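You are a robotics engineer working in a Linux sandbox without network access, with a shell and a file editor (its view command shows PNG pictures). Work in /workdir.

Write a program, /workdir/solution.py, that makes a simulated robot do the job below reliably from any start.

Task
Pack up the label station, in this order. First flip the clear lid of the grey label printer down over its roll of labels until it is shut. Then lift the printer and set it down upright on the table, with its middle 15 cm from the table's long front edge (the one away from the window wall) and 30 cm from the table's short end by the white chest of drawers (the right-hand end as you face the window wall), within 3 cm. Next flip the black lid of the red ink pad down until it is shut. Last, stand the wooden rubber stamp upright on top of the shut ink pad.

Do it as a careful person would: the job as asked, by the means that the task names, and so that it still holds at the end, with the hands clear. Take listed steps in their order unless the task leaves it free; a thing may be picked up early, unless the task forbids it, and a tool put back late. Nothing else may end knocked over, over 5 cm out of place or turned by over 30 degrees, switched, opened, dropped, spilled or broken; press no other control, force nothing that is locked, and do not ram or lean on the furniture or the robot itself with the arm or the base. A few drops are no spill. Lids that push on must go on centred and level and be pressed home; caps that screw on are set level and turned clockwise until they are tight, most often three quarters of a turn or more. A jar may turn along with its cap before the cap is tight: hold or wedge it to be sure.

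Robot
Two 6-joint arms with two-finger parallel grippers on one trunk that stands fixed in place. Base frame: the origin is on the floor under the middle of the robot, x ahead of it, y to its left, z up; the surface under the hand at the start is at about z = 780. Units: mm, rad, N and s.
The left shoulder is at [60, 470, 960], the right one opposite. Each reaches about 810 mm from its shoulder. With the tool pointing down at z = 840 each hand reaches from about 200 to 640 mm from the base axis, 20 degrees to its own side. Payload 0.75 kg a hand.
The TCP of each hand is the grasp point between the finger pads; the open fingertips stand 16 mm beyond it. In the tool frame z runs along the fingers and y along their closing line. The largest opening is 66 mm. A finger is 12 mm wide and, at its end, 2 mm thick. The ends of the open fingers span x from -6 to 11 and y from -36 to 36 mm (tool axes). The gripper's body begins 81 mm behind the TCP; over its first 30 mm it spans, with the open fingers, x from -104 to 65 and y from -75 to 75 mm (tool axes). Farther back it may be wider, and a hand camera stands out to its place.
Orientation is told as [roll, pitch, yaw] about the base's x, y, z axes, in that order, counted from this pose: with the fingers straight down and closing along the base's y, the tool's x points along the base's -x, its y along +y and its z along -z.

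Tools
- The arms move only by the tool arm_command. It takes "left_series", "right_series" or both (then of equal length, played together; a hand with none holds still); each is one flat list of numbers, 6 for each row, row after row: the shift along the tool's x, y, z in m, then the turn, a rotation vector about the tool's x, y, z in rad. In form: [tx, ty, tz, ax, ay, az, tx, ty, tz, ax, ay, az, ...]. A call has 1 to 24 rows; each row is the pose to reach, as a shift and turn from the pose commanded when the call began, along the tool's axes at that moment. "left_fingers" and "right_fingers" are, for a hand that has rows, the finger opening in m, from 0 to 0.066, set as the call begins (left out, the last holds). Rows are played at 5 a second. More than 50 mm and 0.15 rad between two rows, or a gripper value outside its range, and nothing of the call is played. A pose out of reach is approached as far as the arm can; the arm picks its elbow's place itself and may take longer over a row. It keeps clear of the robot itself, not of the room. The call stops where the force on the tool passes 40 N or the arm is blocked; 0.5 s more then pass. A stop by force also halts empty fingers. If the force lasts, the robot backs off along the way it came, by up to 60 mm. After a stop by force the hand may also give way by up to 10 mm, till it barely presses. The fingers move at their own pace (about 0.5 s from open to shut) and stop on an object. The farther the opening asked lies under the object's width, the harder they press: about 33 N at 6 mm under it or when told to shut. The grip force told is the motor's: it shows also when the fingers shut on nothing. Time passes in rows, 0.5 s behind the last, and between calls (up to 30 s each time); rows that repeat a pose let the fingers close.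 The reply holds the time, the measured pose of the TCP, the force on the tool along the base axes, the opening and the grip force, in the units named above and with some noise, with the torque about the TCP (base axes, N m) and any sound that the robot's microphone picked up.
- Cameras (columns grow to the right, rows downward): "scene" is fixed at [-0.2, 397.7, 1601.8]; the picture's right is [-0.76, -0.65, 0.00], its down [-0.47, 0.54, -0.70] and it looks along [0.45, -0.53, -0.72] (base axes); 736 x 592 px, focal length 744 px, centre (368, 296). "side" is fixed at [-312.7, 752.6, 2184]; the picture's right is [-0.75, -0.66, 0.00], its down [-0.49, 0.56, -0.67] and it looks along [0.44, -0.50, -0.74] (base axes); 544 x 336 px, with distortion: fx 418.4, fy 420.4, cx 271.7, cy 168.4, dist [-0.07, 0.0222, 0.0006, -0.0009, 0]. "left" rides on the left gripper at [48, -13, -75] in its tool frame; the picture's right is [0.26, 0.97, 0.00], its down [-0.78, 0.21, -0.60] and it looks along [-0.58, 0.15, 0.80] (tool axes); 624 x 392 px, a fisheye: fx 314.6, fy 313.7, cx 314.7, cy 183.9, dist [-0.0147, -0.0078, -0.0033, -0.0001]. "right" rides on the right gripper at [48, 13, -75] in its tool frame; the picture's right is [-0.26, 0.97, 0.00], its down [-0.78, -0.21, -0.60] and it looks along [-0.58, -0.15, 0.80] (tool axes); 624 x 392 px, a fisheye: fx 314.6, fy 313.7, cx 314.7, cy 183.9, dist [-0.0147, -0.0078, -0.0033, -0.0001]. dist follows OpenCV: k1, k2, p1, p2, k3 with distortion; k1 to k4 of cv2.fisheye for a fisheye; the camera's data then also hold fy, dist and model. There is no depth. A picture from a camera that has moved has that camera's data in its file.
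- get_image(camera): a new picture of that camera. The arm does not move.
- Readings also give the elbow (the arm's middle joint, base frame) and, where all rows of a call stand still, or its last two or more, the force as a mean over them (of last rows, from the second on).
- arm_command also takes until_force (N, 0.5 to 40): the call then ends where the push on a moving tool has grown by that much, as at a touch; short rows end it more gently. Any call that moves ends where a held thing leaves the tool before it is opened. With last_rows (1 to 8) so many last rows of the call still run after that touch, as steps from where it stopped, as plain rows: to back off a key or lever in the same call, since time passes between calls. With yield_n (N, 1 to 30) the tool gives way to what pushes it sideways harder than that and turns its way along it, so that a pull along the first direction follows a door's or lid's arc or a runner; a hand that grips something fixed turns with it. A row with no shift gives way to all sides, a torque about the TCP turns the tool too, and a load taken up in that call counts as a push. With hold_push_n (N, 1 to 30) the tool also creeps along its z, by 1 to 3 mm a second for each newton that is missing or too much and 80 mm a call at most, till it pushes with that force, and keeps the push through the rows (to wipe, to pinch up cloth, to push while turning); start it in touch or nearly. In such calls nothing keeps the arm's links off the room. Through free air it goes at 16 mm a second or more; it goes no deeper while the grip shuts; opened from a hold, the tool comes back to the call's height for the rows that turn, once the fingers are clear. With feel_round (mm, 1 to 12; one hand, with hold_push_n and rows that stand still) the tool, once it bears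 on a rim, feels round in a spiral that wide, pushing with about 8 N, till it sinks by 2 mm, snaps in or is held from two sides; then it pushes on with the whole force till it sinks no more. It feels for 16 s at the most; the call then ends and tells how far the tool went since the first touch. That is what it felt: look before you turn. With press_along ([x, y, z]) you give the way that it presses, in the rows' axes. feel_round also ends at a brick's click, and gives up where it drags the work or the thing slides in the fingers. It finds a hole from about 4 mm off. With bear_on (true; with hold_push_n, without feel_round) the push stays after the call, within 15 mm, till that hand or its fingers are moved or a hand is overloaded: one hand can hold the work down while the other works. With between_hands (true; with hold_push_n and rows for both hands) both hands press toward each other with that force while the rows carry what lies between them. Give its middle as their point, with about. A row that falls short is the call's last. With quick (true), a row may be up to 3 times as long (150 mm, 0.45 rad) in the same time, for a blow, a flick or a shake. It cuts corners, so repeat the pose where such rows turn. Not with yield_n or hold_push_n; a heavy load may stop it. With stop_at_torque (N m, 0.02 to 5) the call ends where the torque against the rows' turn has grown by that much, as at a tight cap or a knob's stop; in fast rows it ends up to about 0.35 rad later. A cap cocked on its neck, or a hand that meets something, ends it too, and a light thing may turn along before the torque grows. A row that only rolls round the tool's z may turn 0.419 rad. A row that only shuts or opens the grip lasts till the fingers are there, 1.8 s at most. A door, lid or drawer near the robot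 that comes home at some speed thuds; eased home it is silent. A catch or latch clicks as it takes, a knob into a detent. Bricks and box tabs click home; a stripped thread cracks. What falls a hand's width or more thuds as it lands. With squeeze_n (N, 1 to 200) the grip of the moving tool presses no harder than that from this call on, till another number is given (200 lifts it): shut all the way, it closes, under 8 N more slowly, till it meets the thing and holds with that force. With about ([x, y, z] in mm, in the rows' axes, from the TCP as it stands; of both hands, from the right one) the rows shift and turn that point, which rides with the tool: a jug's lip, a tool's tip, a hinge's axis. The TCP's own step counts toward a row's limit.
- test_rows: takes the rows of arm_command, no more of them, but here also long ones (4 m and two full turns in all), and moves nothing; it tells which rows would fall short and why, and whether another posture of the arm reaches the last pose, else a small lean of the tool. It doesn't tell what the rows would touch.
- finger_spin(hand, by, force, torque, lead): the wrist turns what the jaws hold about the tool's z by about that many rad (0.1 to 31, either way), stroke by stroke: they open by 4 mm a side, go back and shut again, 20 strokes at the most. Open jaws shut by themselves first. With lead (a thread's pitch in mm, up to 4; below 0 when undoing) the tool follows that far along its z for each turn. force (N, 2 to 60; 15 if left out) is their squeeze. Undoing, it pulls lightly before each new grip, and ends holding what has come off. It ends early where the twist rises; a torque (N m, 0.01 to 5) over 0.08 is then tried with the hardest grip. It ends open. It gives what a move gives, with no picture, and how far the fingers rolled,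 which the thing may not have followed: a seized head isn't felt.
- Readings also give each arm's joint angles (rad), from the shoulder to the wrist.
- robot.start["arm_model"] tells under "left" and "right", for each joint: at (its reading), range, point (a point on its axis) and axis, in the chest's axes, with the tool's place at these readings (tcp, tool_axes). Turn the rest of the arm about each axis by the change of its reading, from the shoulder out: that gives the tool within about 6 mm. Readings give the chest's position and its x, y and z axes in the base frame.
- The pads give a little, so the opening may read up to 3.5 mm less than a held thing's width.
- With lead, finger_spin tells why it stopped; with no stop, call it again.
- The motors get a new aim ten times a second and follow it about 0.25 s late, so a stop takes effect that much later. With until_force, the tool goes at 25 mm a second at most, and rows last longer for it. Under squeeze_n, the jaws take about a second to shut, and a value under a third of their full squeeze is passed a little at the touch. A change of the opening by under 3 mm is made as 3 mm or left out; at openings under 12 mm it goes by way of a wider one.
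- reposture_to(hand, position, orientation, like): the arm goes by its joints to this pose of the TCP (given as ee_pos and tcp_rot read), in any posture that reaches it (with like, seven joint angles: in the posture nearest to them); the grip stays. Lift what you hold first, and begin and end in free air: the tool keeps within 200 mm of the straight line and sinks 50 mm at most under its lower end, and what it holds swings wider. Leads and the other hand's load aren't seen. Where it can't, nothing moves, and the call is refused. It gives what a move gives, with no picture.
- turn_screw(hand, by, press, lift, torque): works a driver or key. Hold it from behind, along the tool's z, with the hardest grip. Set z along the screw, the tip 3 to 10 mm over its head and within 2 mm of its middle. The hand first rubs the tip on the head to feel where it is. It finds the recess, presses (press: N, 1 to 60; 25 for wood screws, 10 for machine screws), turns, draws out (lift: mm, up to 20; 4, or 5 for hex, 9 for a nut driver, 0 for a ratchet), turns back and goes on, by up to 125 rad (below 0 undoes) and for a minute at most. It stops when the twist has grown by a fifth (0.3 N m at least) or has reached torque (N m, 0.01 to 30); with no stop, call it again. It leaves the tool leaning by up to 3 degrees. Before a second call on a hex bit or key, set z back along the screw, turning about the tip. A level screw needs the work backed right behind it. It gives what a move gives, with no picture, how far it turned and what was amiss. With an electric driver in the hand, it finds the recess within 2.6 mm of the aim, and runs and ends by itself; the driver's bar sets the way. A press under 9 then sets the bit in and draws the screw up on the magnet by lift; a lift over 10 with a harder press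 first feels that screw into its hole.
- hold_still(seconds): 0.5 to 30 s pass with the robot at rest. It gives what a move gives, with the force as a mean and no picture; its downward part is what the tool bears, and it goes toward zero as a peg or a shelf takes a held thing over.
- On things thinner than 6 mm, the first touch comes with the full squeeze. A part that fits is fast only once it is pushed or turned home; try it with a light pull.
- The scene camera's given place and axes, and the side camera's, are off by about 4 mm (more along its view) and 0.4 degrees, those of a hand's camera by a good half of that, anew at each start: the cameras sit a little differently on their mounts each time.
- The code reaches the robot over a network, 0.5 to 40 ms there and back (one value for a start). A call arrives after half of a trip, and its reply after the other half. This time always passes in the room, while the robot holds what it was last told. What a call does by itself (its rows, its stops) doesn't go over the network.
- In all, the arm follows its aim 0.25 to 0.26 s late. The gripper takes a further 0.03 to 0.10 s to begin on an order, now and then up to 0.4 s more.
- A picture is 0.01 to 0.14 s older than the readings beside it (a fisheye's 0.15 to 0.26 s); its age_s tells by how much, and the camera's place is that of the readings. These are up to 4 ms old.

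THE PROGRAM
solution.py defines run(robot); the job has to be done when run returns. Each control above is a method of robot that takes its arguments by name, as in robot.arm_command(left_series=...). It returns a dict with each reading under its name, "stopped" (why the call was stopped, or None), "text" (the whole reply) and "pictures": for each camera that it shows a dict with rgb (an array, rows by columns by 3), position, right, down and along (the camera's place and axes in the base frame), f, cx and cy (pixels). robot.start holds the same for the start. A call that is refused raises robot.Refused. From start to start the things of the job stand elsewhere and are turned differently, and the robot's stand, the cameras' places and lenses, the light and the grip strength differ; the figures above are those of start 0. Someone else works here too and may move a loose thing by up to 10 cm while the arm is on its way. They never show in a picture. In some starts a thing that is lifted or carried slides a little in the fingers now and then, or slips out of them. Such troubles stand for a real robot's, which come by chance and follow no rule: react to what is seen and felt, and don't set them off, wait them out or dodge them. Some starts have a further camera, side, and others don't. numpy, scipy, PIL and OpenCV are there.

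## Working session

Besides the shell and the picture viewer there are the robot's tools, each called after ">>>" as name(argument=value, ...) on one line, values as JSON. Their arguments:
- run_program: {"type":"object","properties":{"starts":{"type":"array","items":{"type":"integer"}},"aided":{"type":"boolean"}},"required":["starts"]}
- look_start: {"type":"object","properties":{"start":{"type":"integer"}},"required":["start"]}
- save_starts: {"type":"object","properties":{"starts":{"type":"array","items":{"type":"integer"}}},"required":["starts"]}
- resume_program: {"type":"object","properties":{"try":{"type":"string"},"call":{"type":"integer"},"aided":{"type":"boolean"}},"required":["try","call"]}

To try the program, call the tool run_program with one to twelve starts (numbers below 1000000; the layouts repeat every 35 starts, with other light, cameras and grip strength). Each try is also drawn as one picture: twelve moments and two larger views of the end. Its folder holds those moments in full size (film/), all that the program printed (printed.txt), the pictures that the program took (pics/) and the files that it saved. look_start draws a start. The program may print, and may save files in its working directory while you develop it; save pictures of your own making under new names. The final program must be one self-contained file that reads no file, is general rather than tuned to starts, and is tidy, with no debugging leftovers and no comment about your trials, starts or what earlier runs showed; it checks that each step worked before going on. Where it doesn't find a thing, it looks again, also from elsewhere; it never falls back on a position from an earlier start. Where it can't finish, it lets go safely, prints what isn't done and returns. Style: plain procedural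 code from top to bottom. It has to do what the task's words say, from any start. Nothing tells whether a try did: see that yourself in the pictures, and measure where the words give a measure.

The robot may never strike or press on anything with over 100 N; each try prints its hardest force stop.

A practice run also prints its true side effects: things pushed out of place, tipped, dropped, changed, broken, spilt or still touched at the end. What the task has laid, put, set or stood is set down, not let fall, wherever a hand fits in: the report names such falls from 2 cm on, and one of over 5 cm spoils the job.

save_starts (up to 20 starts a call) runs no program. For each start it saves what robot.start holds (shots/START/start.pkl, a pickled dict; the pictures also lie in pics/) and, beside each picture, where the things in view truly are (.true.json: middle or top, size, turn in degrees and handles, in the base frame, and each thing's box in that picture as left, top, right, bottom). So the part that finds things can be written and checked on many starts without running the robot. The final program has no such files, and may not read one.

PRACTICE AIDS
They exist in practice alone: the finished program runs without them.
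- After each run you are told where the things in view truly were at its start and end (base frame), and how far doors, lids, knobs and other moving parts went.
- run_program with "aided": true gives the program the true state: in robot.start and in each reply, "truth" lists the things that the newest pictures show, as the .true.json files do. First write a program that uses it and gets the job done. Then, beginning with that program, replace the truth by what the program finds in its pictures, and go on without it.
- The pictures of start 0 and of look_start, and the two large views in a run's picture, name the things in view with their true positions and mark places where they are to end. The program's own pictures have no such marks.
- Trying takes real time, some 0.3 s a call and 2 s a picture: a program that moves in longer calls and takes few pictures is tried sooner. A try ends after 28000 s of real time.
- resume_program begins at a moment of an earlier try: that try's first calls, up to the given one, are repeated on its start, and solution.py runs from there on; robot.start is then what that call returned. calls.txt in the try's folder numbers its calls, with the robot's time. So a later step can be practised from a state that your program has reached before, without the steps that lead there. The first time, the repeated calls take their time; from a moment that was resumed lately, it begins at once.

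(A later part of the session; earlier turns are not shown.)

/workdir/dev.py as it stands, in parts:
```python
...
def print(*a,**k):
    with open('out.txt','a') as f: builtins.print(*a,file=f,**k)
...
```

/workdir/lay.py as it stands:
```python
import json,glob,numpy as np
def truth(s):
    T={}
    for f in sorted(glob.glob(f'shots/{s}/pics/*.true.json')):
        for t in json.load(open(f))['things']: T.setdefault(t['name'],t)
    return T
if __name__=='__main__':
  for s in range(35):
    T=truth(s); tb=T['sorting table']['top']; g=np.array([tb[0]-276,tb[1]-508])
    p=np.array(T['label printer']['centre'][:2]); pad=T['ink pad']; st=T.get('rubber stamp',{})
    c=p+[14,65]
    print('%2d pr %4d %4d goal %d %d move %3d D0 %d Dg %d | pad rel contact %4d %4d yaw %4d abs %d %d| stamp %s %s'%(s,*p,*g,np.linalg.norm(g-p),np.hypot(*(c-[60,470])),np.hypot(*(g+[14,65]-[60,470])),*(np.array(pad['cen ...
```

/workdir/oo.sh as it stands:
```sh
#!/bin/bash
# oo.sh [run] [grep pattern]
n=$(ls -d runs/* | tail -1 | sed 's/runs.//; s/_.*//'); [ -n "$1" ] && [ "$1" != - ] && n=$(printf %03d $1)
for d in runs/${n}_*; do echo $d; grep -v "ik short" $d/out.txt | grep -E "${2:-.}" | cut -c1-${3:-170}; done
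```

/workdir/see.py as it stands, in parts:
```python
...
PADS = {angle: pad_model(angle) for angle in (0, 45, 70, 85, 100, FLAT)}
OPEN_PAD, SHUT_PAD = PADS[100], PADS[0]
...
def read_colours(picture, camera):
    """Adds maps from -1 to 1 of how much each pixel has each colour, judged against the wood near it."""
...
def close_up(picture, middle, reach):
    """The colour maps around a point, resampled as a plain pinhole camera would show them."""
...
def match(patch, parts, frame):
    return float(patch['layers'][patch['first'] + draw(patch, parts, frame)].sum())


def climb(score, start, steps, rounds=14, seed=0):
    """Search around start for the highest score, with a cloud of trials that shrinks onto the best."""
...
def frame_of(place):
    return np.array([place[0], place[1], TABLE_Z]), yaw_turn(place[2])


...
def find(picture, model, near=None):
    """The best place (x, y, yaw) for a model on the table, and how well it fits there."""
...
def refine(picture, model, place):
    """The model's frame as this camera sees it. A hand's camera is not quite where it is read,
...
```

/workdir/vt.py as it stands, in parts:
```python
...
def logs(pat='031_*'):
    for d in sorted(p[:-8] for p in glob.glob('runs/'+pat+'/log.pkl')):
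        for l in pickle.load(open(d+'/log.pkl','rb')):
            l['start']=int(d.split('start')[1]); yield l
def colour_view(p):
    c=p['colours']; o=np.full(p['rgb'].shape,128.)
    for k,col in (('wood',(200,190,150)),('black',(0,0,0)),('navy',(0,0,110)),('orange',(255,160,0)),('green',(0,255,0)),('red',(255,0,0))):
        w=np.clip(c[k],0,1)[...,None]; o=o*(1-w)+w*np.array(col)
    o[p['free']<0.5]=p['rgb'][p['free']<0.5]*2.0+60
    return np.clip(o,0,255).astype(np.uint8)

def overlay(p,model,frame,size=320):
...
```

>>> run_program(starts=[5040,5041,5042,5044,5047,5049], aided=true)

```text
start 5040: the program ran to its end; ended at 219 s after 142 calls; force stops 0; side effects: none; picture: runs/086_start5040/film.png
truly, at the start (base frame, mm): printer lid middle [517.0, -136.0, 890.0], turned to 105.0 degrees (shut 0.0, open 105.0); label printer middle [369.0, -136.0, 820.0], turned -90.0 degrees; sorting table top [706.0, 257.0, 780.0], turned -90.0 degrees; ink pad lid middle [421.0, 45.0, 822.0], turned to 100.3 degrees (shut 0.0, open 178.0); rubber stamp middle [492.0, 267.0, 819.0], turned 118.0 degrees; ink pad middle [389.0, 82.0, 787.0], turned -139.0 degrees; printer lid latch middle [356.0, -181.0, 864.0], slid to -0.0 (shut 0.0, open 6.0); print key middle [321.0, -176.0, 858.0], slid to -0.0 (shut 0.0, open 3.0); printer power switch middle [320.0, -96.0, 859.0], turned to -12.0 degrees (shut -12.0, open 12.0); label roll middle [413.0, -136.0, 828.0], turned 0.0 degrees; parcel scale tare button middle [655.0, -101.0, 809.0], slid to -0.0 (shut 0.0, open 2.0); delivery card middle [630.0, -260.0, 780.0], turned -90.0 degrees
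truly, at the end (base frame, mm): printer lid middle [483.0, -251.0, 868.0], turned to -0.0 degrees (shut 0.0, open 105.0); label printer middle [429.0, -250.0, 820.0], turned -90.0 degrees; sorting table top [706.0, 257.0, 780.0], turned -90.0 degrees; ink pad lid middle [373.0, 103.0, 794.0], turned to -0.0 degrees (shut 0.0, open 178.0); rubber stamp middle [372.0, 105.0, 835.0], turned 94.0 degrees; ink pad middle [372.0, 104.0, 787.0], turned -139.0 degrees; print key middle [380.0, -290.0, 858.0], slid to -0.0 (shut 0.0, open 3.0); printer lid latch middle [416.0, -295.0, 864.0], slid to -0.0 (shut 0.0, open 6.0); printer power switch middle [380.0, -210.0, 859.0], turned to -12.0 degrees (shut -12.0, open 12.0); label roll middle [490.0, -251.0, 828.0], turned 180.0 degrees; mailing bag middle [697.0, 475.0, 795.0], turned -70.0 degrees
truly, parts that move: printer lid turns from 0 (shut) to 105 (open) degrees: 105 at the start, -0 to 105 on the way, -0 at the end; ink pad lid turns from 0 (shut) to 178 (open) degrees: 100.3 at the start, -0 to 178 on the way, -0 at the end; printer lid latch slides from 0 (shut) to 6 (open) mm: -0 at the start, -0 to 0.5 on the way, -0 at the end; print key slides from 0 (shut) to 3 (open) mm: -0 at the start, -0 to -0 on the way, -0 at the end; printer power switch turns from -12 (shut) to 12 (open) degrees: -12 at the start, -12 to -12 on the way, -12 at the end; parcel scale tare button slides from 0 (shut) to 2 (open) mm: -0 at the start, -0 to -0 on the way, -0 at the end
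The label station is packed up.

start 5041: the program ran to its end; ended at 239 s after 162 calls; force stops 2, the hardest at 54 N; side effects: none; picture: runs/086_start5041/film.png
truly, at the start (base frame, mm): printer lid middle [582.0, -67.0, 890.0], turned to 105.0 degrees (shut 0.0, open 105.0); label printer middle [434.0, -67.0, 820.0], turned -90.0 degrees; sorting table top [706.0, 257.0, 780.0], turned -90.0 degrees; ink pad lid middle [358.0, 158.0, 822.0], turned to 100.3 degrees (shut 0.0, open 178.0); rubber stamp middle [522.0, 164.0, 819.0], turned -88.0 degrees; ink pad middle [383.0, 117.0, 787.0], turned 31.0 degrees; printer power switch middle [385.0, -27.0, 859.0], turned to -12.0 degrees (shut -12.0, open 12.0); print key middle [386.0, -107.0, 858.0], slid to -0.0 (shut 0.0, open 3.0); printer lid latch middle [421.0, -112.0, 864.0], slid to -0.0 (shut 0.0, open 6.0); label roll middle [478.0, -67.0, 828.0], turned 0.0 degrees; mailing bag middle [665.0, 241.0, 793.0], turned -164.0 degrees
truly, at the end (base frame, mm): printer lid middle [470.0, -242.0, 868.0], turned to 0.3 degrees (shut 0.0, open 105.0); label printer middle [415.0, -242.0, 820.0], turned -90.0 degrees; sorting table top [706.0, 257.0, 780.0], turned -90.0 degrees; ink pad lid middle [382.0, 120.0, 794.0], turned to -0.0 degrees (shut 0.0, open 178.0); rubber stamp middle [381.0, 116.0, 835.0], turned -102.0 degrees; ink pad middle [383.0, 120.0, 787.0], turned 30.0 degrees; print key middle [367.0, -282.0, 858.0], slid to -0.0 (shut 0.0, open 3.0); printer lid latch middle [402.0, -287.0, 864.0], slid to -0.0 (shut 0.0, open 6.0); printer power switch middle [366.0, -202.0, 859.0], turned to -12.0 degrees (shut -12.0, open 12.0); label roll middle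 [458.0, -239.0, 828.0], turned 0.0 degrees
truly, parts that move: printer lid turns from 0 (shut) to 105 (open) degrees: 105 at the start, -0 to 105 on the way, 0.3 at the end; ink pad lid turns from 0 (shut) to 178 (open) degrees: 100.3 at the start, -0 to 178 on the way, -0 at the end; printer power switch turns from -12 (shut) to 12 (open) degrees: -12 at the start, -12 to -12 on the way, -12 at the end; print key slides from 0 (shut) to 3 (open) mm: -0 at the start, -0 to -0 on the way, -0 at the end; printer lid latch slides from 0 (shut) to 6 (open) mm: -0 at the start, -0 to 3.3 on the way, -0 at the end; parcel scale tare button slides from 0 (shut) to 2 (open) mm: -0 at the start, -0 to -0 on the way, -0 at the end; booking dial turns from -45 (shut) to 45 (open) degrees: 45 at the start, 45 to 45 on the way, 45 at the end
The label station is packed up.

start 5042: the program ran to its end; ended at 497 s after 401 calls; force stops 2, the hardest at 40 N; side effects: mailer was pushed out of place; ink pad was pushed out of place; picture: runs/086_start5042/film.png
truly, at the start (base frame, mm): printer lid middle [559.0, -88.0, 890.0], turned to 105.0 degrees (shut 0.0, open 105.0); label printer middle [411.0, -88.0, 820.0], turned -90.0 degrees; sorting table top [656.0, 307.0, 780.0], turned -90.0 degrees; ink pad lid middle [363.0, 214.0, 822.0], turned to 100.3 degrees (shut 0.0, open 178.0); rubber stamp middle [272.0, 399.0, 819.0], turned -124.0 degrees; ink pad middle [323.0, 187.0, 787.0], turned -56.0 degrees; printer power switch middle [362.0, -48.0, 859.0], turned to -12.0 degrees (shut -12.0, open 12.0); mailing bag middle [615.0, 291.0, 793.0], turned -164.0 degrees; label roll middle [455.0, -88.0, 828.0], turned 0.0 degrees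; print key middle [363.0, -128.0, 858.0], slid to -0.0 (shut 0.0, open 3.0); printer lid latch middle [398.0, -133.0, 864.0], slid to -0.0 (shut 0.0, open 6.0)
truly, at the end (base frame, mm): printer lid middle [413.0, -193.0, 868.0], turned to -0.0 degrees (shut 0.0, open 105.0); label printer middle [358.0, -194.0, 820.0], turned -89.0 degrees; sorting table top [656.0, 307.0, 780.0], turned -90.0 degrees; ink pad lid middle [463.0, 289.0, 784.0], turned to 178.0 degrees (shut 0.0, open 178.0); rubber stamp middle [272.0, 399.0, 819.0], turned -124.0 degrees; ink pad middle [525.0, 326.0, 787.0], turned 121.0 degrees; printer lid latch middle [347.0, -239.0, 864.0], slid to -0.0 (shut 0.0, open 6.0); print key middle [311.0, -235.0, 858.0], slid to -0.0 (shut 0.0, open 3.0); printer power switch middle [309.0, -155.0, 859.0], turned to -12.0 degrees (shut -12.0, open 12.0); label roll middle [419.0, -190.0, 828.0], turned -179.0 degrees; mailing bag middle [647.0, 525.0, 795.0], turned -70.0 degrees; delivery card middle [580.0, -210.0, 780.0], turned -90.0 degrees
truly, parts that move: printer lid turns from 0 (shut) to 105 (open) degrees: 105 at the start, -0 to 105 on the way, -0 at the end; ink pad lid turns from 0 (shut) to 178 (open) degrees: 100.3 at the start, 100.3 to 178 on the way, 178 at the end; printer power switch turns from -12 (shut) to 12 (open) degrees: -12 at the start, -12 to -12 on the way, -12 at the end; print key slides from 0 (shut) to 3 (open) mm: -0 at the start, -0 to -0 on the way, -0 at the end; printer lid latch slides from 0 (shut) to 6 (open) mm: -0 at the start, -0 to 3.1 on the way, -0 at the end; parcel scale tare button slides from 0 (shut) to 2 (open) mm: -0 at the start, -0 to -0 on the way, -0 at the end; clear key slides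 from 0 (shut) to 3 (open) mm: -0 at the start, -0 to -0 on the way, -0 at the end; booking dial turns from -45 (shut) to 45 (open) degrees: 45 at the start, 45 to 45 on the way, 45 at the end
Stopped because the ink pad's lid does not shut. Not done: shut the ink pad's lid; stand the stamp on the ink pad.

start 5044: the program ran to its end; ended at 222 s after 141 calls; force stops 0; side effects: none; picture: runs/086_start5044/film.png
truly, at the start (base frame, mm): printer lid middle [598.0, -220.0, 890.0], turned to 105.0 degrees (shut 0.0, open 105.0); label printer middle [450.0, -220.0, 820.0], turned -90.0 degrees; sorting table top [706.0, 208.0, 780.0], turned -90.0 degrees; ink pad lid middle [366.0, 38.0, 822.0], turned to 100.3 degrees (shut 0.0, open 178.0); rubber stamp middle [519.0, 235.0, 819.0], turned -107.0 degrees; ink pad middle [414.0, 41.0, 787.0], turned 93.0 degrees; printer power switch middle [401.0, -180.0, 859.0], turned to -12.0 degrees (shut -12.0, open 12.0); print key middle [402.0, -260.0, 858.0], slid to -0.0 (shut 0.0, open 3.0); printer lid latch middle [437.0, -265.0, 864.0], slid to -0.0 (shut 0.0, open 6.0); label roll middle [494.0, -220.0, 828.0], turned 0.0 degrees; parcel scale tare button middle [655.0, -151.0, 809.0], slid to -0.0 (shut 0.0, open 2.0); delivery card middle [630.0, -310.0, 780.0], turned -90.0 degrees
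truly, at the end (base frame, mm): printer lid middle [473.0, -283.0, 868.0], turned to 0.2 degrees (shut 0.0, open 105.0); label printer middle [418.0, -282.0, 820.0], turned -91.0 degrees; sorting table top [706.0, 208.0, 780.0], turned -90.0 degrees; ink pad lid middle [420.0, 38.0, 794.0], turned to -0.0 degrees (shut 0.0, open 178.0); rubber stamp middle [423.0, 41.0, 835.0], turned -131.0 degrees; ink pad middle [421.0, 38.0, 787.0], turned 93.0 degrees; print key middle [369.0, -322.0, 858.0], slid to -0.0 (shut 0.0, open 3.0); printer lid latch middle [404.0, -327.0, 864.0], slid to -0.0 (shut 0.0, open 6.0); printer power switch middle [369.0, -242.0, 859.0], turned to -12.0 degrees (shut -12.0, open 12.0); label roll middle [461.0, -280.0, 828.0], turned -1.0 degrees; delivery card middle [630.0, -310.0, 780.0], turned -90.0 degrees; mailing bag middle [697.0, 425.0, 795.0], turned -70.0 degrees
truly, parts that move: printer lid turns from 0 (shut) to 105 (open) degrees: 105 at the start, -0 to 105 on the way, 0.2 at the end; ink pad lid turns from 0 (shut) to 178 (open) degrees: 100.3 at the start, -0 to 178 on the way, -0 at the end; printer power switch turns from -12 (shut) to 12 (open) degrees: -12 at the start, -12 to -12 on the way, -12 at the end; print key slides from 0 (shut) to 3 (open) mm: -0 at the start, -0 to -0 on the way, -0 at the end; printer lid latch slides from 0 (shut) to 6 (open) mm: -0 at the start, -0 to 1.9 on the way, -0 at the end; parcel scale tare button slides from 0 (shut) to 2 (open) mm: -0 at the start, -0 to -0 on the way, -0 at the end; clear key slides from 0 (shut) to 3 (open) mm: -0 at the start, -0 to -0 on the way, -0 at the end; booking dial turns from -45 (shut) to 45 (open) degrees: 45 at the start, 45 to 45 on the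 way, 45 at the end
The label station is packed up.

start 5047: the program ran to its end; ended at 286 s after 202 calls; force stops 0; side effects: none; picture: runs/086_start5047/film.png
truly, at the start (base frame, mm): printer lid middle [498.0, -135.0, 890.0], turned to 105.0 degrees (shut 0.0, open 105.0); label printer middle [350.0, -135.0, 820.0], turned -90.0 degrees; sorting table top [656.0, 207.0, 780.0], turned -90.0 degrees; ink pad lid middle [337.0, 33.0, 822.0], turned to 100.3 degrees (shut 0.0, open 178.0); rubber stamp middle [346.0, 360.0, 819.0], turned 102.0 degrees; ink pad middle [381.0, 13.0, 787.0], turned 65.0 degrees; printer lid latch middle [337.0, -180.0, 864.0], slid to -0.0 (shut 0.0, open 6.0); print key middle [302.0, -175.0, 858.0], slid to -0.0 (shut 0.0, open 3.0); label roll middle [394.0, -135.0, 828.0], turned 0.0 degrees; printer power switch middle [301.0, -95.0, 859.0], turned to -12.0 degrees (shut -12.0, open 12.0); parcel scale tare button middle [605.0, -151.0, 809.0], slid to -0.0 (shut 0.0, open 2.0); delivery card middle [580.0, -310.0, 780.0], turned -90.0 degrees
truly, at the end (base frame, mm): printer lid middle [433.0, -298.0, 868.0], turned to -0.0 degrees (shut 0.0, open 105.0); label printer middle [378.0, -298.0, 820.0], turned -90.0 degrees; sorting table top [656.0, 207.0, 780.0], turned -90.0 degrees; ink pad lid middle [395.0, 5.0, 794.0], turned to -0.0 degrees (shut 0.0, open 178.0); rubber stamp middle [394.0, 5.0, 835.0], turned 69.0 degrees; ink pad middle [396.0, 4.0, 787.0], turned 64.0 degrees; printer lid latch middle [365.0, -343.0, 864.0], slid to -0.0 (shut 0.0, open 6.0); print key middle [330.0, -338.0, 858.0], slid to -0.0 (shut 0.0, open 3.0); printer power switch middle [330.0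, -258.0, 859.0], turned to -12.0 degrees (shut -12.0, open 12.0); label roll middle [439.0, -298.0, 828.0], turned 180.0 degrees; delivery card middle [580.0, -310.0, 780.0], turned -90.0 degrees; mailing bag middle [647.0, 425.0, 795.0], turned -70.0 degrees
truly, parts that move: printer lid turns from 0 (shut) to 105 (open) degrees: 105 at the start, -0 to 105 on the way, -0 at the end; ink pad lid turns from 0 (shut) to 178 (open) degrees: 100.3 at the start, -0 to 178 on the way, -0 at the end; printer lid latch slides from 0 (shut) to 6 (open) mm: -0 at the start, -0 to 1.6 on the way, -0 at the end; print key slides from 0 (shut) to 3 (open) mm: -0 at the start, -0 to -0 on the way, -0 at the end; printer power switch turns from -12 (shut) to 12 (open) degrees: -12 at the start, -12 to -12 on the way, -12 at the end; parcel scale tare button slides from 0 (shut) to 2 (open) mm: -0 at the start, -0 to -0 on the way, -0 at the end
The label station is packed up.

start 5049: the program ran to its end; ended at 226 s after 147 calls; force stops 0; side effects: ink pad was pushed out of place; picture: runs/086_start5049/film.png
truly, at the start (base frame, mm): printer lid middle [622.0, -184.0, 890.0], turned to 105.0 degrees (shut 0.0, open 105.0); label printer middle [474.0, -184.0, 820.0], turned -90.0 degrees; sorting table top [706.0, 307.0, 780.0], turned -90.0 degrees; ink pad lid middle [476.0, 109.0, 822.0], turned to 100.3 degrees (shut 0.0, open 178.0); rubber stamp middle [466.0, 355.0, 819.0], turned -162.0 degrees; ink pad middle [483.0, 61.0, 787.0], turned 8.0 degrees; printer power switch middle [425.0, -144.0, 859.0], turned to -12.0 degrees (shut -12.0, open 12.0); print key middle [426.0, -224.0, 858.0], slid to -0.0 (shut 0.0, open 3.0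); printer lid latch middle [461.0, -229.0, 864.0], slid to -0.0 (shut 0.0, open 6.0); label roll middle [518.0, -184.0, 828.0], turned 0.0 degrees
truly, at the end (base frame, mm): printer lid middle [483.0, -194.0, 868.0], turned to 0.0 degrees (shut 0.0, open 105.0); label printer middle [429.0, -194.0, 820.0], turned -90.0 degrees; sorting table top [706.0, 307.0, 780.0], turned -90.0 degrees; ink pad lid middle [534.0, 73.0, 794.0], turned to -0.0 degrees (shut 0.0, open 178.0); rubber stamp middle [536.0, 73.0, 835.0], turned 174.0 degrees; ink pad middle [534.0, 72.0, 787.0], turned 14.0 degrees; print key middle [381.0, -234.0, 858.0], slid to -0.0 (shut 0.0, open 3.0); printer lid latch middle [416.0, -239.0, 864.0], slid to -0.0 (shut 0.0, open 6.0); printer power switch middle [380.0, -154.0, 859.0], turned to -12.0 degrees (shut -12.0, open 12.0); label roll middle [490.0, -194.0, 828.0], turned -180.0 degrees
truly, parts that move: printer lid turns from 0 (shut) to 105 (open) degrees: 105 at the start, -0 to 105 on the way, 0 at the end; ink pad lid turns from 0 (shut) to 178 (open) degrees: 100.3 at the start, -0 to 178 on the way, -0 at the end; printer power switch turns from -12 (shut) to 12 (open) degrees: -12 at the start, -12 to -12 on the way, -12 at the end; print key slides from 0 (shut) to 3 (open) mm: -0 at the start, -0 to -0 on the way, -0 at the end; printer lid latch slides from 0 (shut) to 6 (open) mm: -0 at the start, -0 to 3.9 on the way, -0 at the end; parcel scale tare button slides from 0 (shut) to 2 (open) mm: -0 at the start, -0 to -0 on the way, -0 at the end; clear key slides from 0 (shut) to 3 (open) mm: -0 at the start, -0 to -0 on the way, -0 at the end
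The label station is packed up.
```

```bash
cd /workdir && ./oo.sh - 'leans|^(in|shut|tilt|fold|up) .*pad|left  pad|END|>>.*(stop|reach)' 125 | sed 's/ zero.*//; s/F .* w/w/'
```

```text
runs/086_start5040
  t 70 left  pad     q0.95 at  398   81  775 yaw -143 lean 3.3 lid 100/100 | true  389   82 yaw -139 tilt 0
  t 82 left  pad     q0.90 at  392   76  779 yaw -139 lean 3.6 lid 178/178 | true  389   81 yaw -139 tilt 0
leans 20 20 35
in tip   -1  113   11 w 57.9 g 0.1 pad   -5   -6    7 (-139.0, 0) lid 178.0
shut tip   -2  113    6 w 31.0 g 32.7 pad   -5  -10    8 (-137.0, 2) lid 178.0
in tip   -1  112   10 w 40.0 g 0.1 pad   -6   -8    7 (-138.0, 0) lid 178.0
shut tip   -0  112    6 w 31.0 g 32.8 pad   -6   -9    9 (-138.0, 2) lid 178.0
tilt tip   -0   -8  152 w 31.7 g 3.0 pad   -8  -52   45 (-139.0, 70) lid 178.0
fold tip   -1   25   88 w 31.0 g 30.3 pad   -7  -24    7 (-139.0, 1) lid 93.2
up tip    2   25  124 w 43.8 g 0.1 pad   -7  -25    7 (-139.0, 0) lid 96.1
  t169 left  pad     q0.86 at  366  102  780 yaw -138 lean 0.0 lid 100/96 | true  372  104 yaw -139 tilt 0
  t171 left  pad     q0.89 at  367  102  780 yaw -138 lean 0.0 lid 100/96 | true  372  104 yaw -139 tilt 0
  t186 left  pad     q0.90 at  364  104  780 yaw -138 lean 0.0 lid 0/0 | true  372  104 yaw -139 tilt 0
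END ['stand the stamp on the ink pad']
runs/086_start5041
  t106 left  pad     q0.71 at  382  125  772 yaw   30 lean 0.4 lid 100/100 | true  383  117 yaw 31 tilt 0
  t108 left  pad     q0.62 at  392  118  765 yaw   32 lean 2.2 lid 100/100 | true  383  117 yaw 31 tilt 0
  t119 left  pad     q0.62 at  384  127  785 yaw   32 lean 2.9 lid 178/178 | true  383  117 yaw 31 tilt 0
leans 0 -10 30
  >> ['stopped in row 6 (left hand): the force on the tool passed its limit at 44 N (the readings are from after the stop); t
in tip   -1  106   10 w 58.0 g 0.1 pad   -7   -5    7 (30.0, 0) lid 178.0
shut tip   -5  105    6 w 30.9 g 33.0 pad   -9   -8    8 (31.0, 2) lid 178.0
  >> ['stopped in row 7 (left hand): the force on the tool passed its limit at 54 N (the readings are from after the stop); t
in tip    1  106   11 w 39.9 g 0.2 pad   -4   -4    7 (30.0, 0) lid 178.0
shut tip   -0  108    9 w 30.9 g 33.0 pad   -4   -4    7 (31.0, 0) lid 178.0
tilt tip    0   32  143 w 31.9 g 2.9 pad   -4  -10   35 (32.0, 67) lid 178.0
fold tip    4   12   89 w 31.1 g 30.0 pad   -2   -2    7 (31.0, 1) lid 69.7
up tip    2   14  124 w 44.1 g 0.1 pad   -4    2    7 (30.0, 0) lid 66.8
  t192 left  pad     q0.64 at  389  120  780 yaw   30 lean 0.0 lid 70/66 | true  383  120 yaw 30 tilt 0
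  t207 left  pad     q0.87 at  385  124  780 yaw -151 lean 0.0 lid 0/0 | true  383  120 yaw 30 tilt 0
END ['stand the stamp on the ink pad']
runs/086_start5042
  t101 left  pad     q0.83 at  314  177  778 yaw  -52 lean 3.0 lid 100/100 | true  323  187 yaw -56 tilt 0
  t104 left  pad     q0.89 at  323  186  780 yaw  -54 lean 0.7 lid 100/100 | true  323  187 yaw -56 tilt 0
  t116 left  pad     q0.94 at  323  187  782 yaw  -54 lean 1.8 lid 178/178 | true  323  187 yaw -56 tilt 0
  t118 left  pad     q0.94 at  324  190  782 yaw  -55 lean 1.3 lid 178/178 | true  323  187 yaw -56 tilt 0
leans 0 0 50
in tip    3  113    5 w 58.1 g 0.1 pad    2  -14    7 (-56.0, 0) lid 178.0
shut tip    1  114    3 w 31.0 g 28.3 pad    2  -14    7 (-55.0, 0) lid 178.0
in tip    3  115    6 w 40.3 g 0.0 pad   -1  -12    7 (-56.0, 0) lid 178.0
shut tip   -1  119    2 w 31.0 g 27.4 pad   -1  -12    7 (-56.0, 0) lid 178.0
  >> ['stopped in row 20 (left hand): the held thing left the tool; the commanded pose is now the measured one']
tilt tip   -4   72  107 w 14.9 g 0.1 pad   -5  -16    7 (-56.0, 0) lid 178.0
fold tip   -3   72  108 w 0.0 g 21.5 pad   -5  -16    7 (-56.0, 0) lid 178.0
up tip   -2   73  129 w 44.6 g 0.1 pad   -5  -16    7 (-56.0, 0) lid 178.0
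  t182 left  pad     q0.95 at  323  197  780 yaw  -52 lean 0.0 lid 178/178 | true  315  189 yaw -56 tilt 0
leans 0 0 50
in tip    1  114    6 w 58.1 g 0.1 pad   -0  -14    7 (-56.0, 0) lid 178.0
shut tip    0  114    4 w 31.0 g 28.3 pad   -0  -15    7 (-55.0, 0) lid 178.0
in tip    1  113    3 w 39.9 g 0.1 pad   -3  -16    7 (-56.0, 0) lid 178.0
shut tip    1  118    3 w 0.0 g 21.8 pad   -6  -23    7 (-59.0, 0) lid 178.0
up tip   -2  118  123 w 43.9 g 0.1 pad   -6  -23    7 (-59.0, 0) lid 178.0
  t238 left  pad     q0.95 at  320  194  780 yaw  -55 lean 0.0 lid 178/178 | true  310  186 yaw -59 tilt 0
  t240 left  pad     q0.95 at  320  194  780 yaw  -55 lean 0.0 lid 178/178 | true  310  186 yaw -59 tilt 0
leans 0 0 50
in tip    0  115    6 w 57.8 g 0.0 pad    2  -14    7 (-58.0, 0) lid 178.0
shut tip   -1  115    3 w 31.0 g 28.3 pad    5  -17    7 (-54.0, 0) lid 178.0
in tip    0  112    5 w 40.3 g 0.1 pad    2  -18    7 (-53.0, 0) lid 178.0
shut tip   -2  119    3 w 0.0 g 20.1 pad    4  -21    7 (-44.0, 0) lid 178.0
up tip   -4  118  120 w 43.9 g 0.0 pad    4  -21    7 (-44.0, 0) lid 178.0
  t299 left  pad     q0.95 at  328  191  780 yaw  -40 lean 0.0 lid 178/178 | true  318  181 yaw -44 tilt 0
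leans 0 0 50
in tip   -2  105    5 w 58.1 g 0.1 pad   -2  -18    7 (-44.0, 0) lid 178.0
shut tip    2  105    3 w 31.0 g 28.1 pad   -2  -21    8 (-44.0, 2) lid 178.0
  >> ['stopped in row 6 (left hand): the force on the tool passed its limit at 40 N (the readings are from after the stop); t
in tip   -2  111   10 w 39.9 g 0.1 pad   18  229    7 (124.0, 0) lid 178.0
shut tip    0  116   12 w 0.0 g 21.9 pad   18  229    7 (124.0, 0) lid 178.0
up tip   -1  117  126 w 43.6 g 0.1 pad   18  229    7 (124.0, 0) lid 178.0
  t363 left  pad     q0.86 at  528  342  780 yaw  128 lean 0.0 lid 178/178 | true  524  323 yaw 124 tilt 0
  t366 left  pad     q0.79 at  529  342  780 yaw  128 lean 0.0 lid 178/178 | true  524  323 yaw 124 tilt 0
leans 0 0 50
in tip   -1  106   10 w 57.8 g 0.1 pad  -14    6    7 (123.0, 0) lid 178.0
shut tip    1  108    4 w 31.0 g 27.9 pad  -16    3    7 (123.0, 0) lid 178.0
in tip   -4  110    8 w 39.9 g 0.0 pad   19  222    7 (121.0, 0) lid 178.0
shut tip   -1  115   10 w 0.0 g 21.8 pad   24  245    7 (108.0, 0) lid 178.0
up tip   -3  116  128 w 44.6 g 0.1 pad   24  245    7 (108.0, 0) lid 178.0
  t428 left  pad     q0.87 at  543  353  780 yaw  112 lean 0.0 lid 178/178 | true  540  329 yaw 108 tilt 0
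  t430 left  pad     q0.74 at  544  349  780 yaw  112 lean 0.0 lid 178/178 | true  540  329 yaw 108 tilt 0
leans 0 0 50
in tip   -2  106    6 w 58.1 g 0.1 pad  -20    0    7 (109.0, 0) lid 178.0
shut tip    3  105    4 w 31.0 g 27.7 pad  -20   -3    8 (106.0, 1) lid 178.0
  >> ['stopped in row 6 (left hand): the force on the tool passed its limit at 40 N (the readings are from after the stop); t
in tip   -3  111   10 w 39.9 g 0.0 pad   18  230    7 (121.0, 0) lid 178.0
shut tip   -1  115   10 w 0.0 g 21.9 pad   18  230    7 (121.0, 0) lid 178.0
up tip   -1  116  126 w 44.2 g 0.1 pad   18  230    7 (121.0, 0) lid 178.0
  t490 left  pad     q0.88 at  527  350  780 yaw  126 lean 0.0 lid 178/178 | true  525  326 yaw 121 tilt 0
  t492 left  pad     q0.78 at  528  347  780 yaw  126 lean 0.0 lid 178/178 | true  525  326 yaw 121 tilt 0
END ["shut the ink pad's lid", 'stand the stamp on the ink pad']
runs/086_start5044
  t 72 left  pad     q0.76 at  420   34  779 yaw   94 lean 1.2 lid 100/100 | true  414   41 yaw 93 tilt 0
  t 75 left  pad     q0.79 at  418   38  778 yaw   95 lean 1.1 lid 100/100 | true  414   41 yaw 93 tilt 0
  t 87 left  pad     q0.82 at  415   37  779 yaw   94 lean 1.9 lid 178/178 | true  414   41 yaw 93 tilt 0
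leans 0 -30 10
in tip    0  106    7 w 58.0 g 0.1 pad   -1  -12    7 (92.0, 0) lid 178.0
shut tip    1  106    4 w 30.9 g 32.4 pad   -1  -16    8 (92.0, 1) lid 178.0
  >> ["left hand out of reach, approached as far as the arm can: row 4 (row 4: the arm would meet the robot's body; short by 
in tip    1  106   13 w 40.0 g 0.0 pad   -2   -9    7 (93.0, 0) lid 178.0
shut tip   -2  107   11 w 30.9 g 33.4 pad   -2   -9    7 (93.0, 0) lid 178.0
tilt tip   -1   31  146 w 32.0 g 3.2 pad   -0  -18   40 (94.0, 66) lid 178.0
fold tip   -2   14   91 w 30.9 g 30.1 pad   -2   -8   11 (94.0, 6) lid 78.3
up tip   -1   15  126 w 44.0 g 0.0 pad   -3   -9    7 (93.0, 0) lid 84.0
  t172 left  pad     q0.69 at  421   38  780 yaw   96 lean 0.0 lid 85/84 | true  421   39 yaw 93 tilt 0
  t186 left  pad     q0.89 at  417   38  780 yaw  -85 lean 0.0 lid 0/0 | true  421   39 yaw 93 tilt 0
END ['stand the stamp on the ink pad']
runs/086_start5047
  t 72 left  pad     q0.48 at  388   19  773 yaw   62 lean 5.0 lid 178/100 | true  381   13 yaw 65 tilt 0
  t 74 left  pad     q0.59 at  413   13  780 yaw   65 lean 2.4 lid 178/100 | true  381   13 yaw 65 tilt 0
  t 86 left  pad     q0.80 at  406   13  781 yaw   66 lean 2.1 lid 178/178 | true  381   13 yaw 65 tilt 0
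  t 89 left  pad     q0.68 at  400    9  780 yaw   65 lean 1.4 lid 178/178 | true  381   13 yaw 65 tilt 0
leans 0 -30 0
in tip   -1  104    6 w 58.1 g 0.1 pad   -3    2    7 (65.0, 0) lid 178.0
shut tip    3  103    1 w 31.1 g 33.6 pad   -7   -3    8 (61.0, 1) lid 178.0
  >> ["left hand out of reach, approached as far as the arm can: row 5 (row 5: the arm would meet the robot's body; short by 
in tip    3  108    8 w 40.0 g 0.1 pad   -7   -4    7 (63.0, 0) lid 177.9
shut tip   -1  107    7 w 0.0 g 25.9 pad   -7   -4    7 (63.0, 0) lid 178.0
up tip   -4  107  128 w 43.5 g 0.1 pad   -6   -5    7 (63.0, 0) lid 178.0
  t143 left  pad     q0.88 at  413   -3  780 yaw   63 lean 0.0 lid 178/178 | true  399    1 yaw 63 tilt 0
  t145 left  pad     q0.69 at  414   -3  780 yaw   63 lean 0.0 lid 178/178 | true  399    1 yaw 63 tilt 0
leans 0 -30 0
in tip   -4  113    1 w 57.5 g 0.1 pad   -4    8    7 (62.0, 0) lid 178.0
shut tip    3  114    2 w 30.8 g 32.8 pad   -4    6    7 (61.0, 0) lid 178.0
  >> ["left hand out of reach, approached as far as the arm can: row 5 (row 5: the arm would meet the robot's body; short by 
in tip    0  106   11 w 40.0 g 0.0 pad   -3    1    7 (65.0, 0) lid 178.0
shut tip   -3  106    8 w 30.8 g 32.9 pad   -2    1    7 (65.0, 0) lid 178.0
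tilt tip   -2    4  152 w 31.9 g 3.2 pad   -1  -26   46 (65.0, 68) lid 178.0
fold tip   -1   12   84 w 31.1 g 30.0 pad   -5   -2    7 (64.0, 0) lid 79.0
up tip   -2   11  126 w 44.0 g 0.1 pad   -5   -2    7 (64.0, 0) lid 78.6
  t230 left  pad     q0.62 at  416   -2  780 yaw   64 lean 0.0 lid 85/78 | true  396    4 yaw 64 tilt 0
  t233 left  pad     q0.63 at  415   -2  780 yaw   64 lean 0.0 lid 85/78 | true  396    4 yaw 64 tilt 0
  t246 left  pad     q0.87 at  408    2  780 yaw -116 lean 0.0 lid 0/0 | true  396    4 yaw 64 tilt 0
END ['stand the stamp on the ink pad']
runs/086_start5049
  t 72 left  pad     q0.86 at  483   67  775 yaw    8 lean 1.1 lid 100/100 | true  483   61 yaw 8 tilt 0
  t 84 left  pad     q0.85 at  529   90  782 yaw   14 lean 1.9 lid 178/178 | true  525   89 yaw 14 tilt 0
  t 87 left  pad     q0.74 at  537   95  779 yaw   15 lean 0.5 lid 178/178 | true  525   89 yaw 14 tilt 0
leans 0 -25 -10
in tip   -1  107    6 w 58.0 g 0.1 pad  -13   -7    7 (14.0, 0) lid 178.0
shut tip    2  108    3 w 31.1 g 30.0 pad  -14   -9    7 (12.0, 0) lid 178.0
in tip   -1  109    8 w 40.0 g 0.0 pad  -15   -5    7 (14.0, 0) lid 178.0
shut tip    1  109    6 w 30.8 g 30.2 pad  -15   -6    7 (12.0, 0) lid 178.0
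tilt tip   -0  -11  154 w 31.9 g 2.4 pad   -9  -50   50 (14.0, 69) lid 178.0
fold tip    3   25   86 w 31.1 g 27.5 pad   -7  -20    8 (14.0, 2) lid 95.7
up tip    2   24  126 w 44.2 g 0.0 pad   -8  -20    7 (14.0, 0) lid 101.1
  t169 left  pad     q0.58 at  546   76  780 yaw   14 lean 0.0 lid 100/101 | true  534   72 yaw 14 tilt 0
  t172 left  pad     q0.67 at  546   77  780 yaw   15 lean 0.0 lid 100/101 | true  534   72 yaw 14 tilt 0
  t187 left  pad     q0.76 at  545   77  780 yaw   15 lean 0.0 lid 0/0 | true  534   72 yaw 14 tilt 0
END ['stand the stamp on the ink pad']
```

```bash
cd /workdir && cat vt.py; grep -h "robot's body" runs/086_*/out.txt | cut -c1-300; grep " pad " runs/077_start5012/out.txt runs/086_start5047/out.txt | head -8 | cut -c1-190; grep -h -E "(left|scene|side) +pad" runs/069_*/out.txt runs/077_*/out.txt runs/059_*/out.txt| grep -v "lid 0" | grep -v "lid 100" | cut -c1-120
```

```text
import pickle,glob,json,time
exec(open('dbg.py').read()); exec(open('arm.py').read()); exec(open('see.py').read())
from mont import *
from lay import truth as tr0
STATE.update(model=pickle.load(open('shots/0/start.pkl','rb'))['arm_model'],chest=np.array([0,0,960.]))
def logs(pat='031_*'):
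    for d in sorted(p[:-8] for p in glob.glob('runs/'+pat+'/log.pkl')):
        for l in pickle.load(open(d+'/log.pkl','rb')):
            l['start']=int(d.split('start')[1]); yield l
def colour_view(p):
    c=p['colours']; o=np.full(p['rgb'].shape,128.)
    for k,col in (('wood',(200,190,150)),('black',(0,0,0)),('navy',(0,0,110)),('orange',(255,160,0)),('green',(0,255,0)),('red',(255,0,0))):
        w=np.clip(c[k],0,1)[...,None]; o=o*(1-w)+w*np.array(col)
    o[p['free']<0.5]=p['rgb'][p['free']<0.5]*2.0+60
    return np.clip(o,0,255).astype(np.uint8)

def overlay(p,model,frame,size=320):
    parts=model['parts']; mid=np.mean([q.mean(0) for _,q in parts],0)
    pa=close_up(p,frame[0]+frame[1]@mid,model['reach'])
    w=cv2.resize(pa['where'].astype(np.float32),(size,size),interpolation=cv2.INTER_LINEAR)
    im=cv2.remap(p['rgb'],w[...,0],w[...,1],cv2.INTER_CUBIC); im=(255*(im/255.)**0.7).astype(np.uint8)
    for c,q in parts:
        if c.startswith('not'): continue
        d=(q@frame[1].T+frame[0]-pa['position'])@pa['axes'].T
        f=((d[:,:2]/d[:,2:]*pa['f']+PATCH/2+0.5)*size/PATCH-0.5)*16
        cv2.polylines(im,[cv2.convexHull(f.astype(np.int32))],True,(0,255,255),1,cv2.LINE_AA,4)
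    return im
def wrap(a,m=360): return (a+m/2)%m-m/2
MODELS={'label printer':(lambda:PRINTER,90,360),'ink pad':(lambda:pad_model(100),0,360),'rubber stamp':(lambda:STAMP,0,180)}
  >> ["left hand out of reach, approached as far as the arm can: row 4 (row 4: the arm would meet the robot's body; short by 5.0 mm and 0.0 rad)"]
  >> ["left hand out of reach, approached as far as the arm can: row 5 (row 5: the arm would meet the robot's body; short by 4.0 mm and 0.0 rad)"]
  >> ["left hand out of reach, approached as far as the arm can: row 5 (row 5: the arm would meet the robot's body; short by 4.0 mm and 0.0 rad)"]
runs/077_start5012/out.txt:  t 69 scene pad     q0.90 at  394   10  780 yaw   65 lean 0.0 lid 100
runs/077_start5012/out.txt:  t 73 left  pad     q0.85 at  387   20  772 yaw   62 lean 1.7 lid 100 zero  0.0  0.0  0.0  0.0  0.0  0.0
runs/077_start5012/out.txt:  sight left ink pad none -1.00
runs/077_start5012/out.txt:  t 88 left  pad     q0.91 at  385   17  780 yaw -115 lean 0.0 lid 0 zero -0.4 -0.4 -0.2  0.9 -0.4  2.5
runs/086_start5047/out.txt:  t 68 scene pad     q0.94 at  380    8  780 yaw   66 lean 0.0 lid 100/100 | true  381   13 yaw 65 tilt 0
runs/086_start5047/out.txt:  t 72 left  pad     q0.48 at  388   19  773 yaw   62 lean 5.0 lid 178/100 | true  381   13 yaw 65 tilt 0 zero  0.0  0.0  0.0  0.0  0.0  0.0
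runs/086_start5047/out.txt:  t 74 left  pad     q0.59 at  413   13  780 yaw   65 lean 2.4 lid 178/100 | true  381   13 yaw 65 tilt 0 zero -0.6 -0.1 -0.1 -1.5 -3.3  3.1
runs/086_start5047/out.txt:  t 84 scene pad     q0.69 at  381    8  780 yaw   64 lean 0.0 lid 100/178 | true  381   13 yaw 65 tilt 0
  t119 left  pad     q0.95 at  576   92  780 yaw  137 lean 1.4 lid 178 zero -0.1 -0.1 -0.1 -0.5 -0.1  0.7
  t122 left  pad     q0.65 at  576   96  780 yaw  138 lean 1.4 lid 178 zero -0.2 -0.1 -0.1 -1.0  0.2  0.7
  t136 left  pad     q0.64 at  578   95  780 yaw  138 lean 1.0 lid 178 zero -0.2 -0.1 -0.0 -1.0 -0.3  0.7
  t152 left  pad     q0.62 at  578   93  780 yaw  138 lean 0.6 lid 178 zero -0.1 -0.1 -0.0 -0.9 -0.4  0.9
  t125 left  pad     q0.88 at  355  165  782 yaw -163 lean 1.2 lid 178 zero  0.0  0.0  0.0 -0.8  2.4 -0.3
  t128 left  pad     q0.85 at  357  164  781 yaw -163 lean 3.3 lid 178 zero -0.0  0.1  0.1 -1.0  2.2 -0.3
  t143 left  pad     q0.85 at  361  167  779 yaw -163 lean 2.4 lid 178 zero -0.1  0.1  0.1 -1.8  2.1 -0.2
  t158 left  pad     q0.84 at  362  170  780 yaw -163 lean 1.5 lid 178 zero -0.1  0.1  0.1 -2.4  2.3 -0.1
  t 70 left  pad     q0.90 at  410   71  768 yaw -151 lean 4.9 lid 178 zero  0.0  0.0  0.0  0.0  0.0  0.0
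```

```bash
cd /workdir && grep -l "t 70 left  pad     q0.90 at  410" runs/*/out.txt; cat > e16.py <<'E'
exec(open('vt.py').read())
ims=[]
for pat in ('059_*','069_*','077_*','086_*'):
  for l in logs(pat):
    if l['hand']!='left' or l['tag']!='ink pad red': continue
    p=read_colours(l['pic'],'left')
    place,fit=find(p,OPEN_PAD,None)
    if place is None: continue
    patch = close_up(p, frame_of(place)[0], 150)
    o={}
    for a in (70,100,178):
        pad=PADS[a]
        pl,sc=max((climb(lambda q: match(patch, pad['parts'], frame_of(q)), place + [0, 0, flip], (8, 8, 5), 9) for flip in (0,180)),key=lambda t:t[1])
        fr,q=refine(p,pad,pl)
        o[a]=(sc,match(patch,pad['parts'],fr),q,fr)
    t=l['truth'].get('ink pad lid',{}).get('now')
    r=o[178][1]/o[100][1]
    if r>0.93: print(pat[:3],l['start'],t,'  '.join('%d: %4.0f %4.0f q%.2f'%(a,*v[:3]) for a,v in o.items()),'%.2f'%r,flush=True)
    if r>0.98 and (t is None or t<150) and l['start'] not in (5011,5016) and len(ims)<4:
        ims.append(np.hstack([p['rgb'],colour_view(p)[:,100:500],cv2.resize(np.vstack([overlay(p,PADS[a],o[a][3]) for a in (100,178)]),(196,392))]))
cv2.imwrite('v/a.png',np.vstack(ims)[...,::-1])
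E
time python3 e16.py
```

```text
runs/059_start4073/out.txt
059 4002 None 70:  582 1295 q0.44  100: 1469 1491 q0.56  178: 1303 1470 q0.41 0.99
059 4036 None 70: 2775 3521 q0.61  100: 4063 4111 q0.91  178: 3555 3926 q0.93 0.96
059 4073 None 70: 2254 2580 q0.80  100: 3165 3592 q0.89  178: 3252 3407 q0.90 0.95
059 4073 None 70: 2703 2981 q0.81  100: 4092 4161 q0.91  178: 3715 3898 q0.91 0.94
069 5004 None 70: 2469 2898 q0.75  100: 3744 3907 q0.93  178: 3599 3661 q0.93 0.94
069 5004 None 70: 2708 3051 q0.71  100: 3922 3945 q0.92  178: 3407 3712 q0.91 0.94
069 5005 None 70: 2711 2925 q0.84  100: 3779 3913 q0.92  178: 3380 3705 q0.94 0.95
069 5011 None 70: 1356 1423 q0.53  100: 1980 2724 q0.71  178: 4175 4185 q0.95 1.54
069 5011 None 70: 1228 1907 q0.24  100: 1952 2167 q0.56  178: 2720 2742 q0.65 1.27
069 5011 None 70: 1207 1620 q0.45  100: 1901 2097 q0.55  178: 2676 2677 q0.64 1.28
069 5011 None 70: 1170 1672 q0.28  100: 1851 1989 q0.54  178: 2585 2596 q0.62 1.31
077 5013 None 70: 2497 2817 q0.73  100: 3650 3851 q0.94  178: 3423 3602 q0.92 0.94
077 5016 None 70: 2821 3600 q0.61  100: 4119 4303 q0.92  178: 3411 4054 q0.93 0.94
077 5016 None 70: 2241 2515 q0.70  100: 2747 2829 q0.74  178: 3280 3264 q0.88 1.15
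077 5016 None 70: 2452 2512 q0.76  100: 2779 2873 q0.73  178: 3217 3296 q0.85 1.15
077 5016 None 70: 2350 2435 q0.75  100: 2709 2820 q0.72  178: 3234 3235 q0.85 1.15
077 5016 None 70: 2389 2440 q0.76  100: 2679 2763 q0.73  178: 3200 3164 q0.84 1.14
077 5018 None 70: 2378 2710 q0.76  100: 3151 3583 q0.92  178: 3219 3401 q0.92 0.95
077 5018 None 70: 2672 2933 q0.71  100: 3824 3888 q0.91  178: 3330 3677 q0.91 0.95
086 5040 178.0 70: 2707 2765 q0.81  100: 2756 2961 q0.79  178: 3376 3400 q0.90 1.15
086 5040 96.1 70: 2808 3126 q0.72  100: 3926 3992 q0.92  178: 3398 3718 q0.93 0.93
086 5041 178.0 70: 1715 2132 q0.69  100: 2169 2588 q0.70  178: 3040 3137 q0.62 1.21
086 5042 100.3 70: 2106 2730 q0.71  100: 3358 3402 q0.83  178: 3029 3203 q0.82 0.94
086 5042 178.0 70: 1973 2368 q0.73  100: 2968 3373 q0.77  178: 4076 4088 q0.94 1.21
086 5042 178.0 70: 2066 2361 q0.69  100: 2957 3211 q0.75  178: 3936 3983 q0.94 1.24
086 5042 178.0 70: 1947 2138 q0.76  100: 2992 3367 q0.76  178: 4140 4148 q0.94 1.23
086 5042 178.0 70: 1941 2146 q0.77  100: 2981 3411 q0.75  178: 4152 4160 q0.95 1.22
086 5042 178.0 70: 2021 2401 q0.69  100: 2974 3241 q0.75  178: 4031 4059 q0.94 1.25
086 5042 178.0 70: 1856 2124 q0.73  100: 2787 3345 q0.74  178: 4246 4289 q0.94 1.28
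086 5042 178.0 70: 2165 2265 q0.60  100: 2029 2962 q0.70  178: 4247 4258 q0.85 1.44
086 5042 178.0 70: 2208 2381 q0.57  100: 2296 2841 q0.74  178: 3838 3886 q0.79 1.37
086 5042 178.0 70: 1883 2077 q0.70  100: 1917 1926 q0.75  178: 4027 4071 q0.86 2.11
086 5042 178.0 70: 1923 2230 q0.70  100: 2135 2177 q0.77  178: 3640 3659 q0.73 1.68
086 5042 178.0 70: 1939 2009 q0.73  100: 1875 1906 q0.73  178: 4090 4118 q0.87 2.16
086 5042 178.0 70: 2069 2343 q0.66  100: 2231 2689 q0.76  178: 3722 3784 q0.78 1.41
086 5044 178.0 70: 2210 2377 q0.67  100: 2255 2914 q0.77  178: 3915 3897 q0.82 1.34
086 5047 100.3 70:  871 1838 q0.65  100: 1808 1984 q0.75  178: 1801 2006 q0.48 1.01
086 5047 100.3 70: 1394 2268 q0.76  100: 2296 2388 q0.90  178: 2750 2771 q0.59 1.16
086 5047 178.0 70: 2085 2336 q0.77  100: 2076 2173 q0.79  178: 3932 3939 q0.80 1.81
086 5047 178.0 70: 1750 2244 q0.78  100: 2115 2840 q0.81  178: 3276 3300 q0.68 1.16
086 5047 178.0 70: 2319 2482 q0.78  100: 2177 2225 q0.82  178: 4347 4347 q0.87 1.95
086 5047 178.0 70: 1571 2237 q0.76  100: 2062 2115 q0.76  178: 3331 3348 q0.69 1.58
086 5049 178.0 70: 1949 2004 q0.67  100: 2053 2824 q0.70  178: 4138 4175 q0.85 1.48
086 5049 178.0 70: 1595 1863 q0.66  100: 1915 2541 q0.68  178: 3528 3513 q0.74 1.38
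real	1m4.721s
user	1m4.424s
sys	0m0.368s
```

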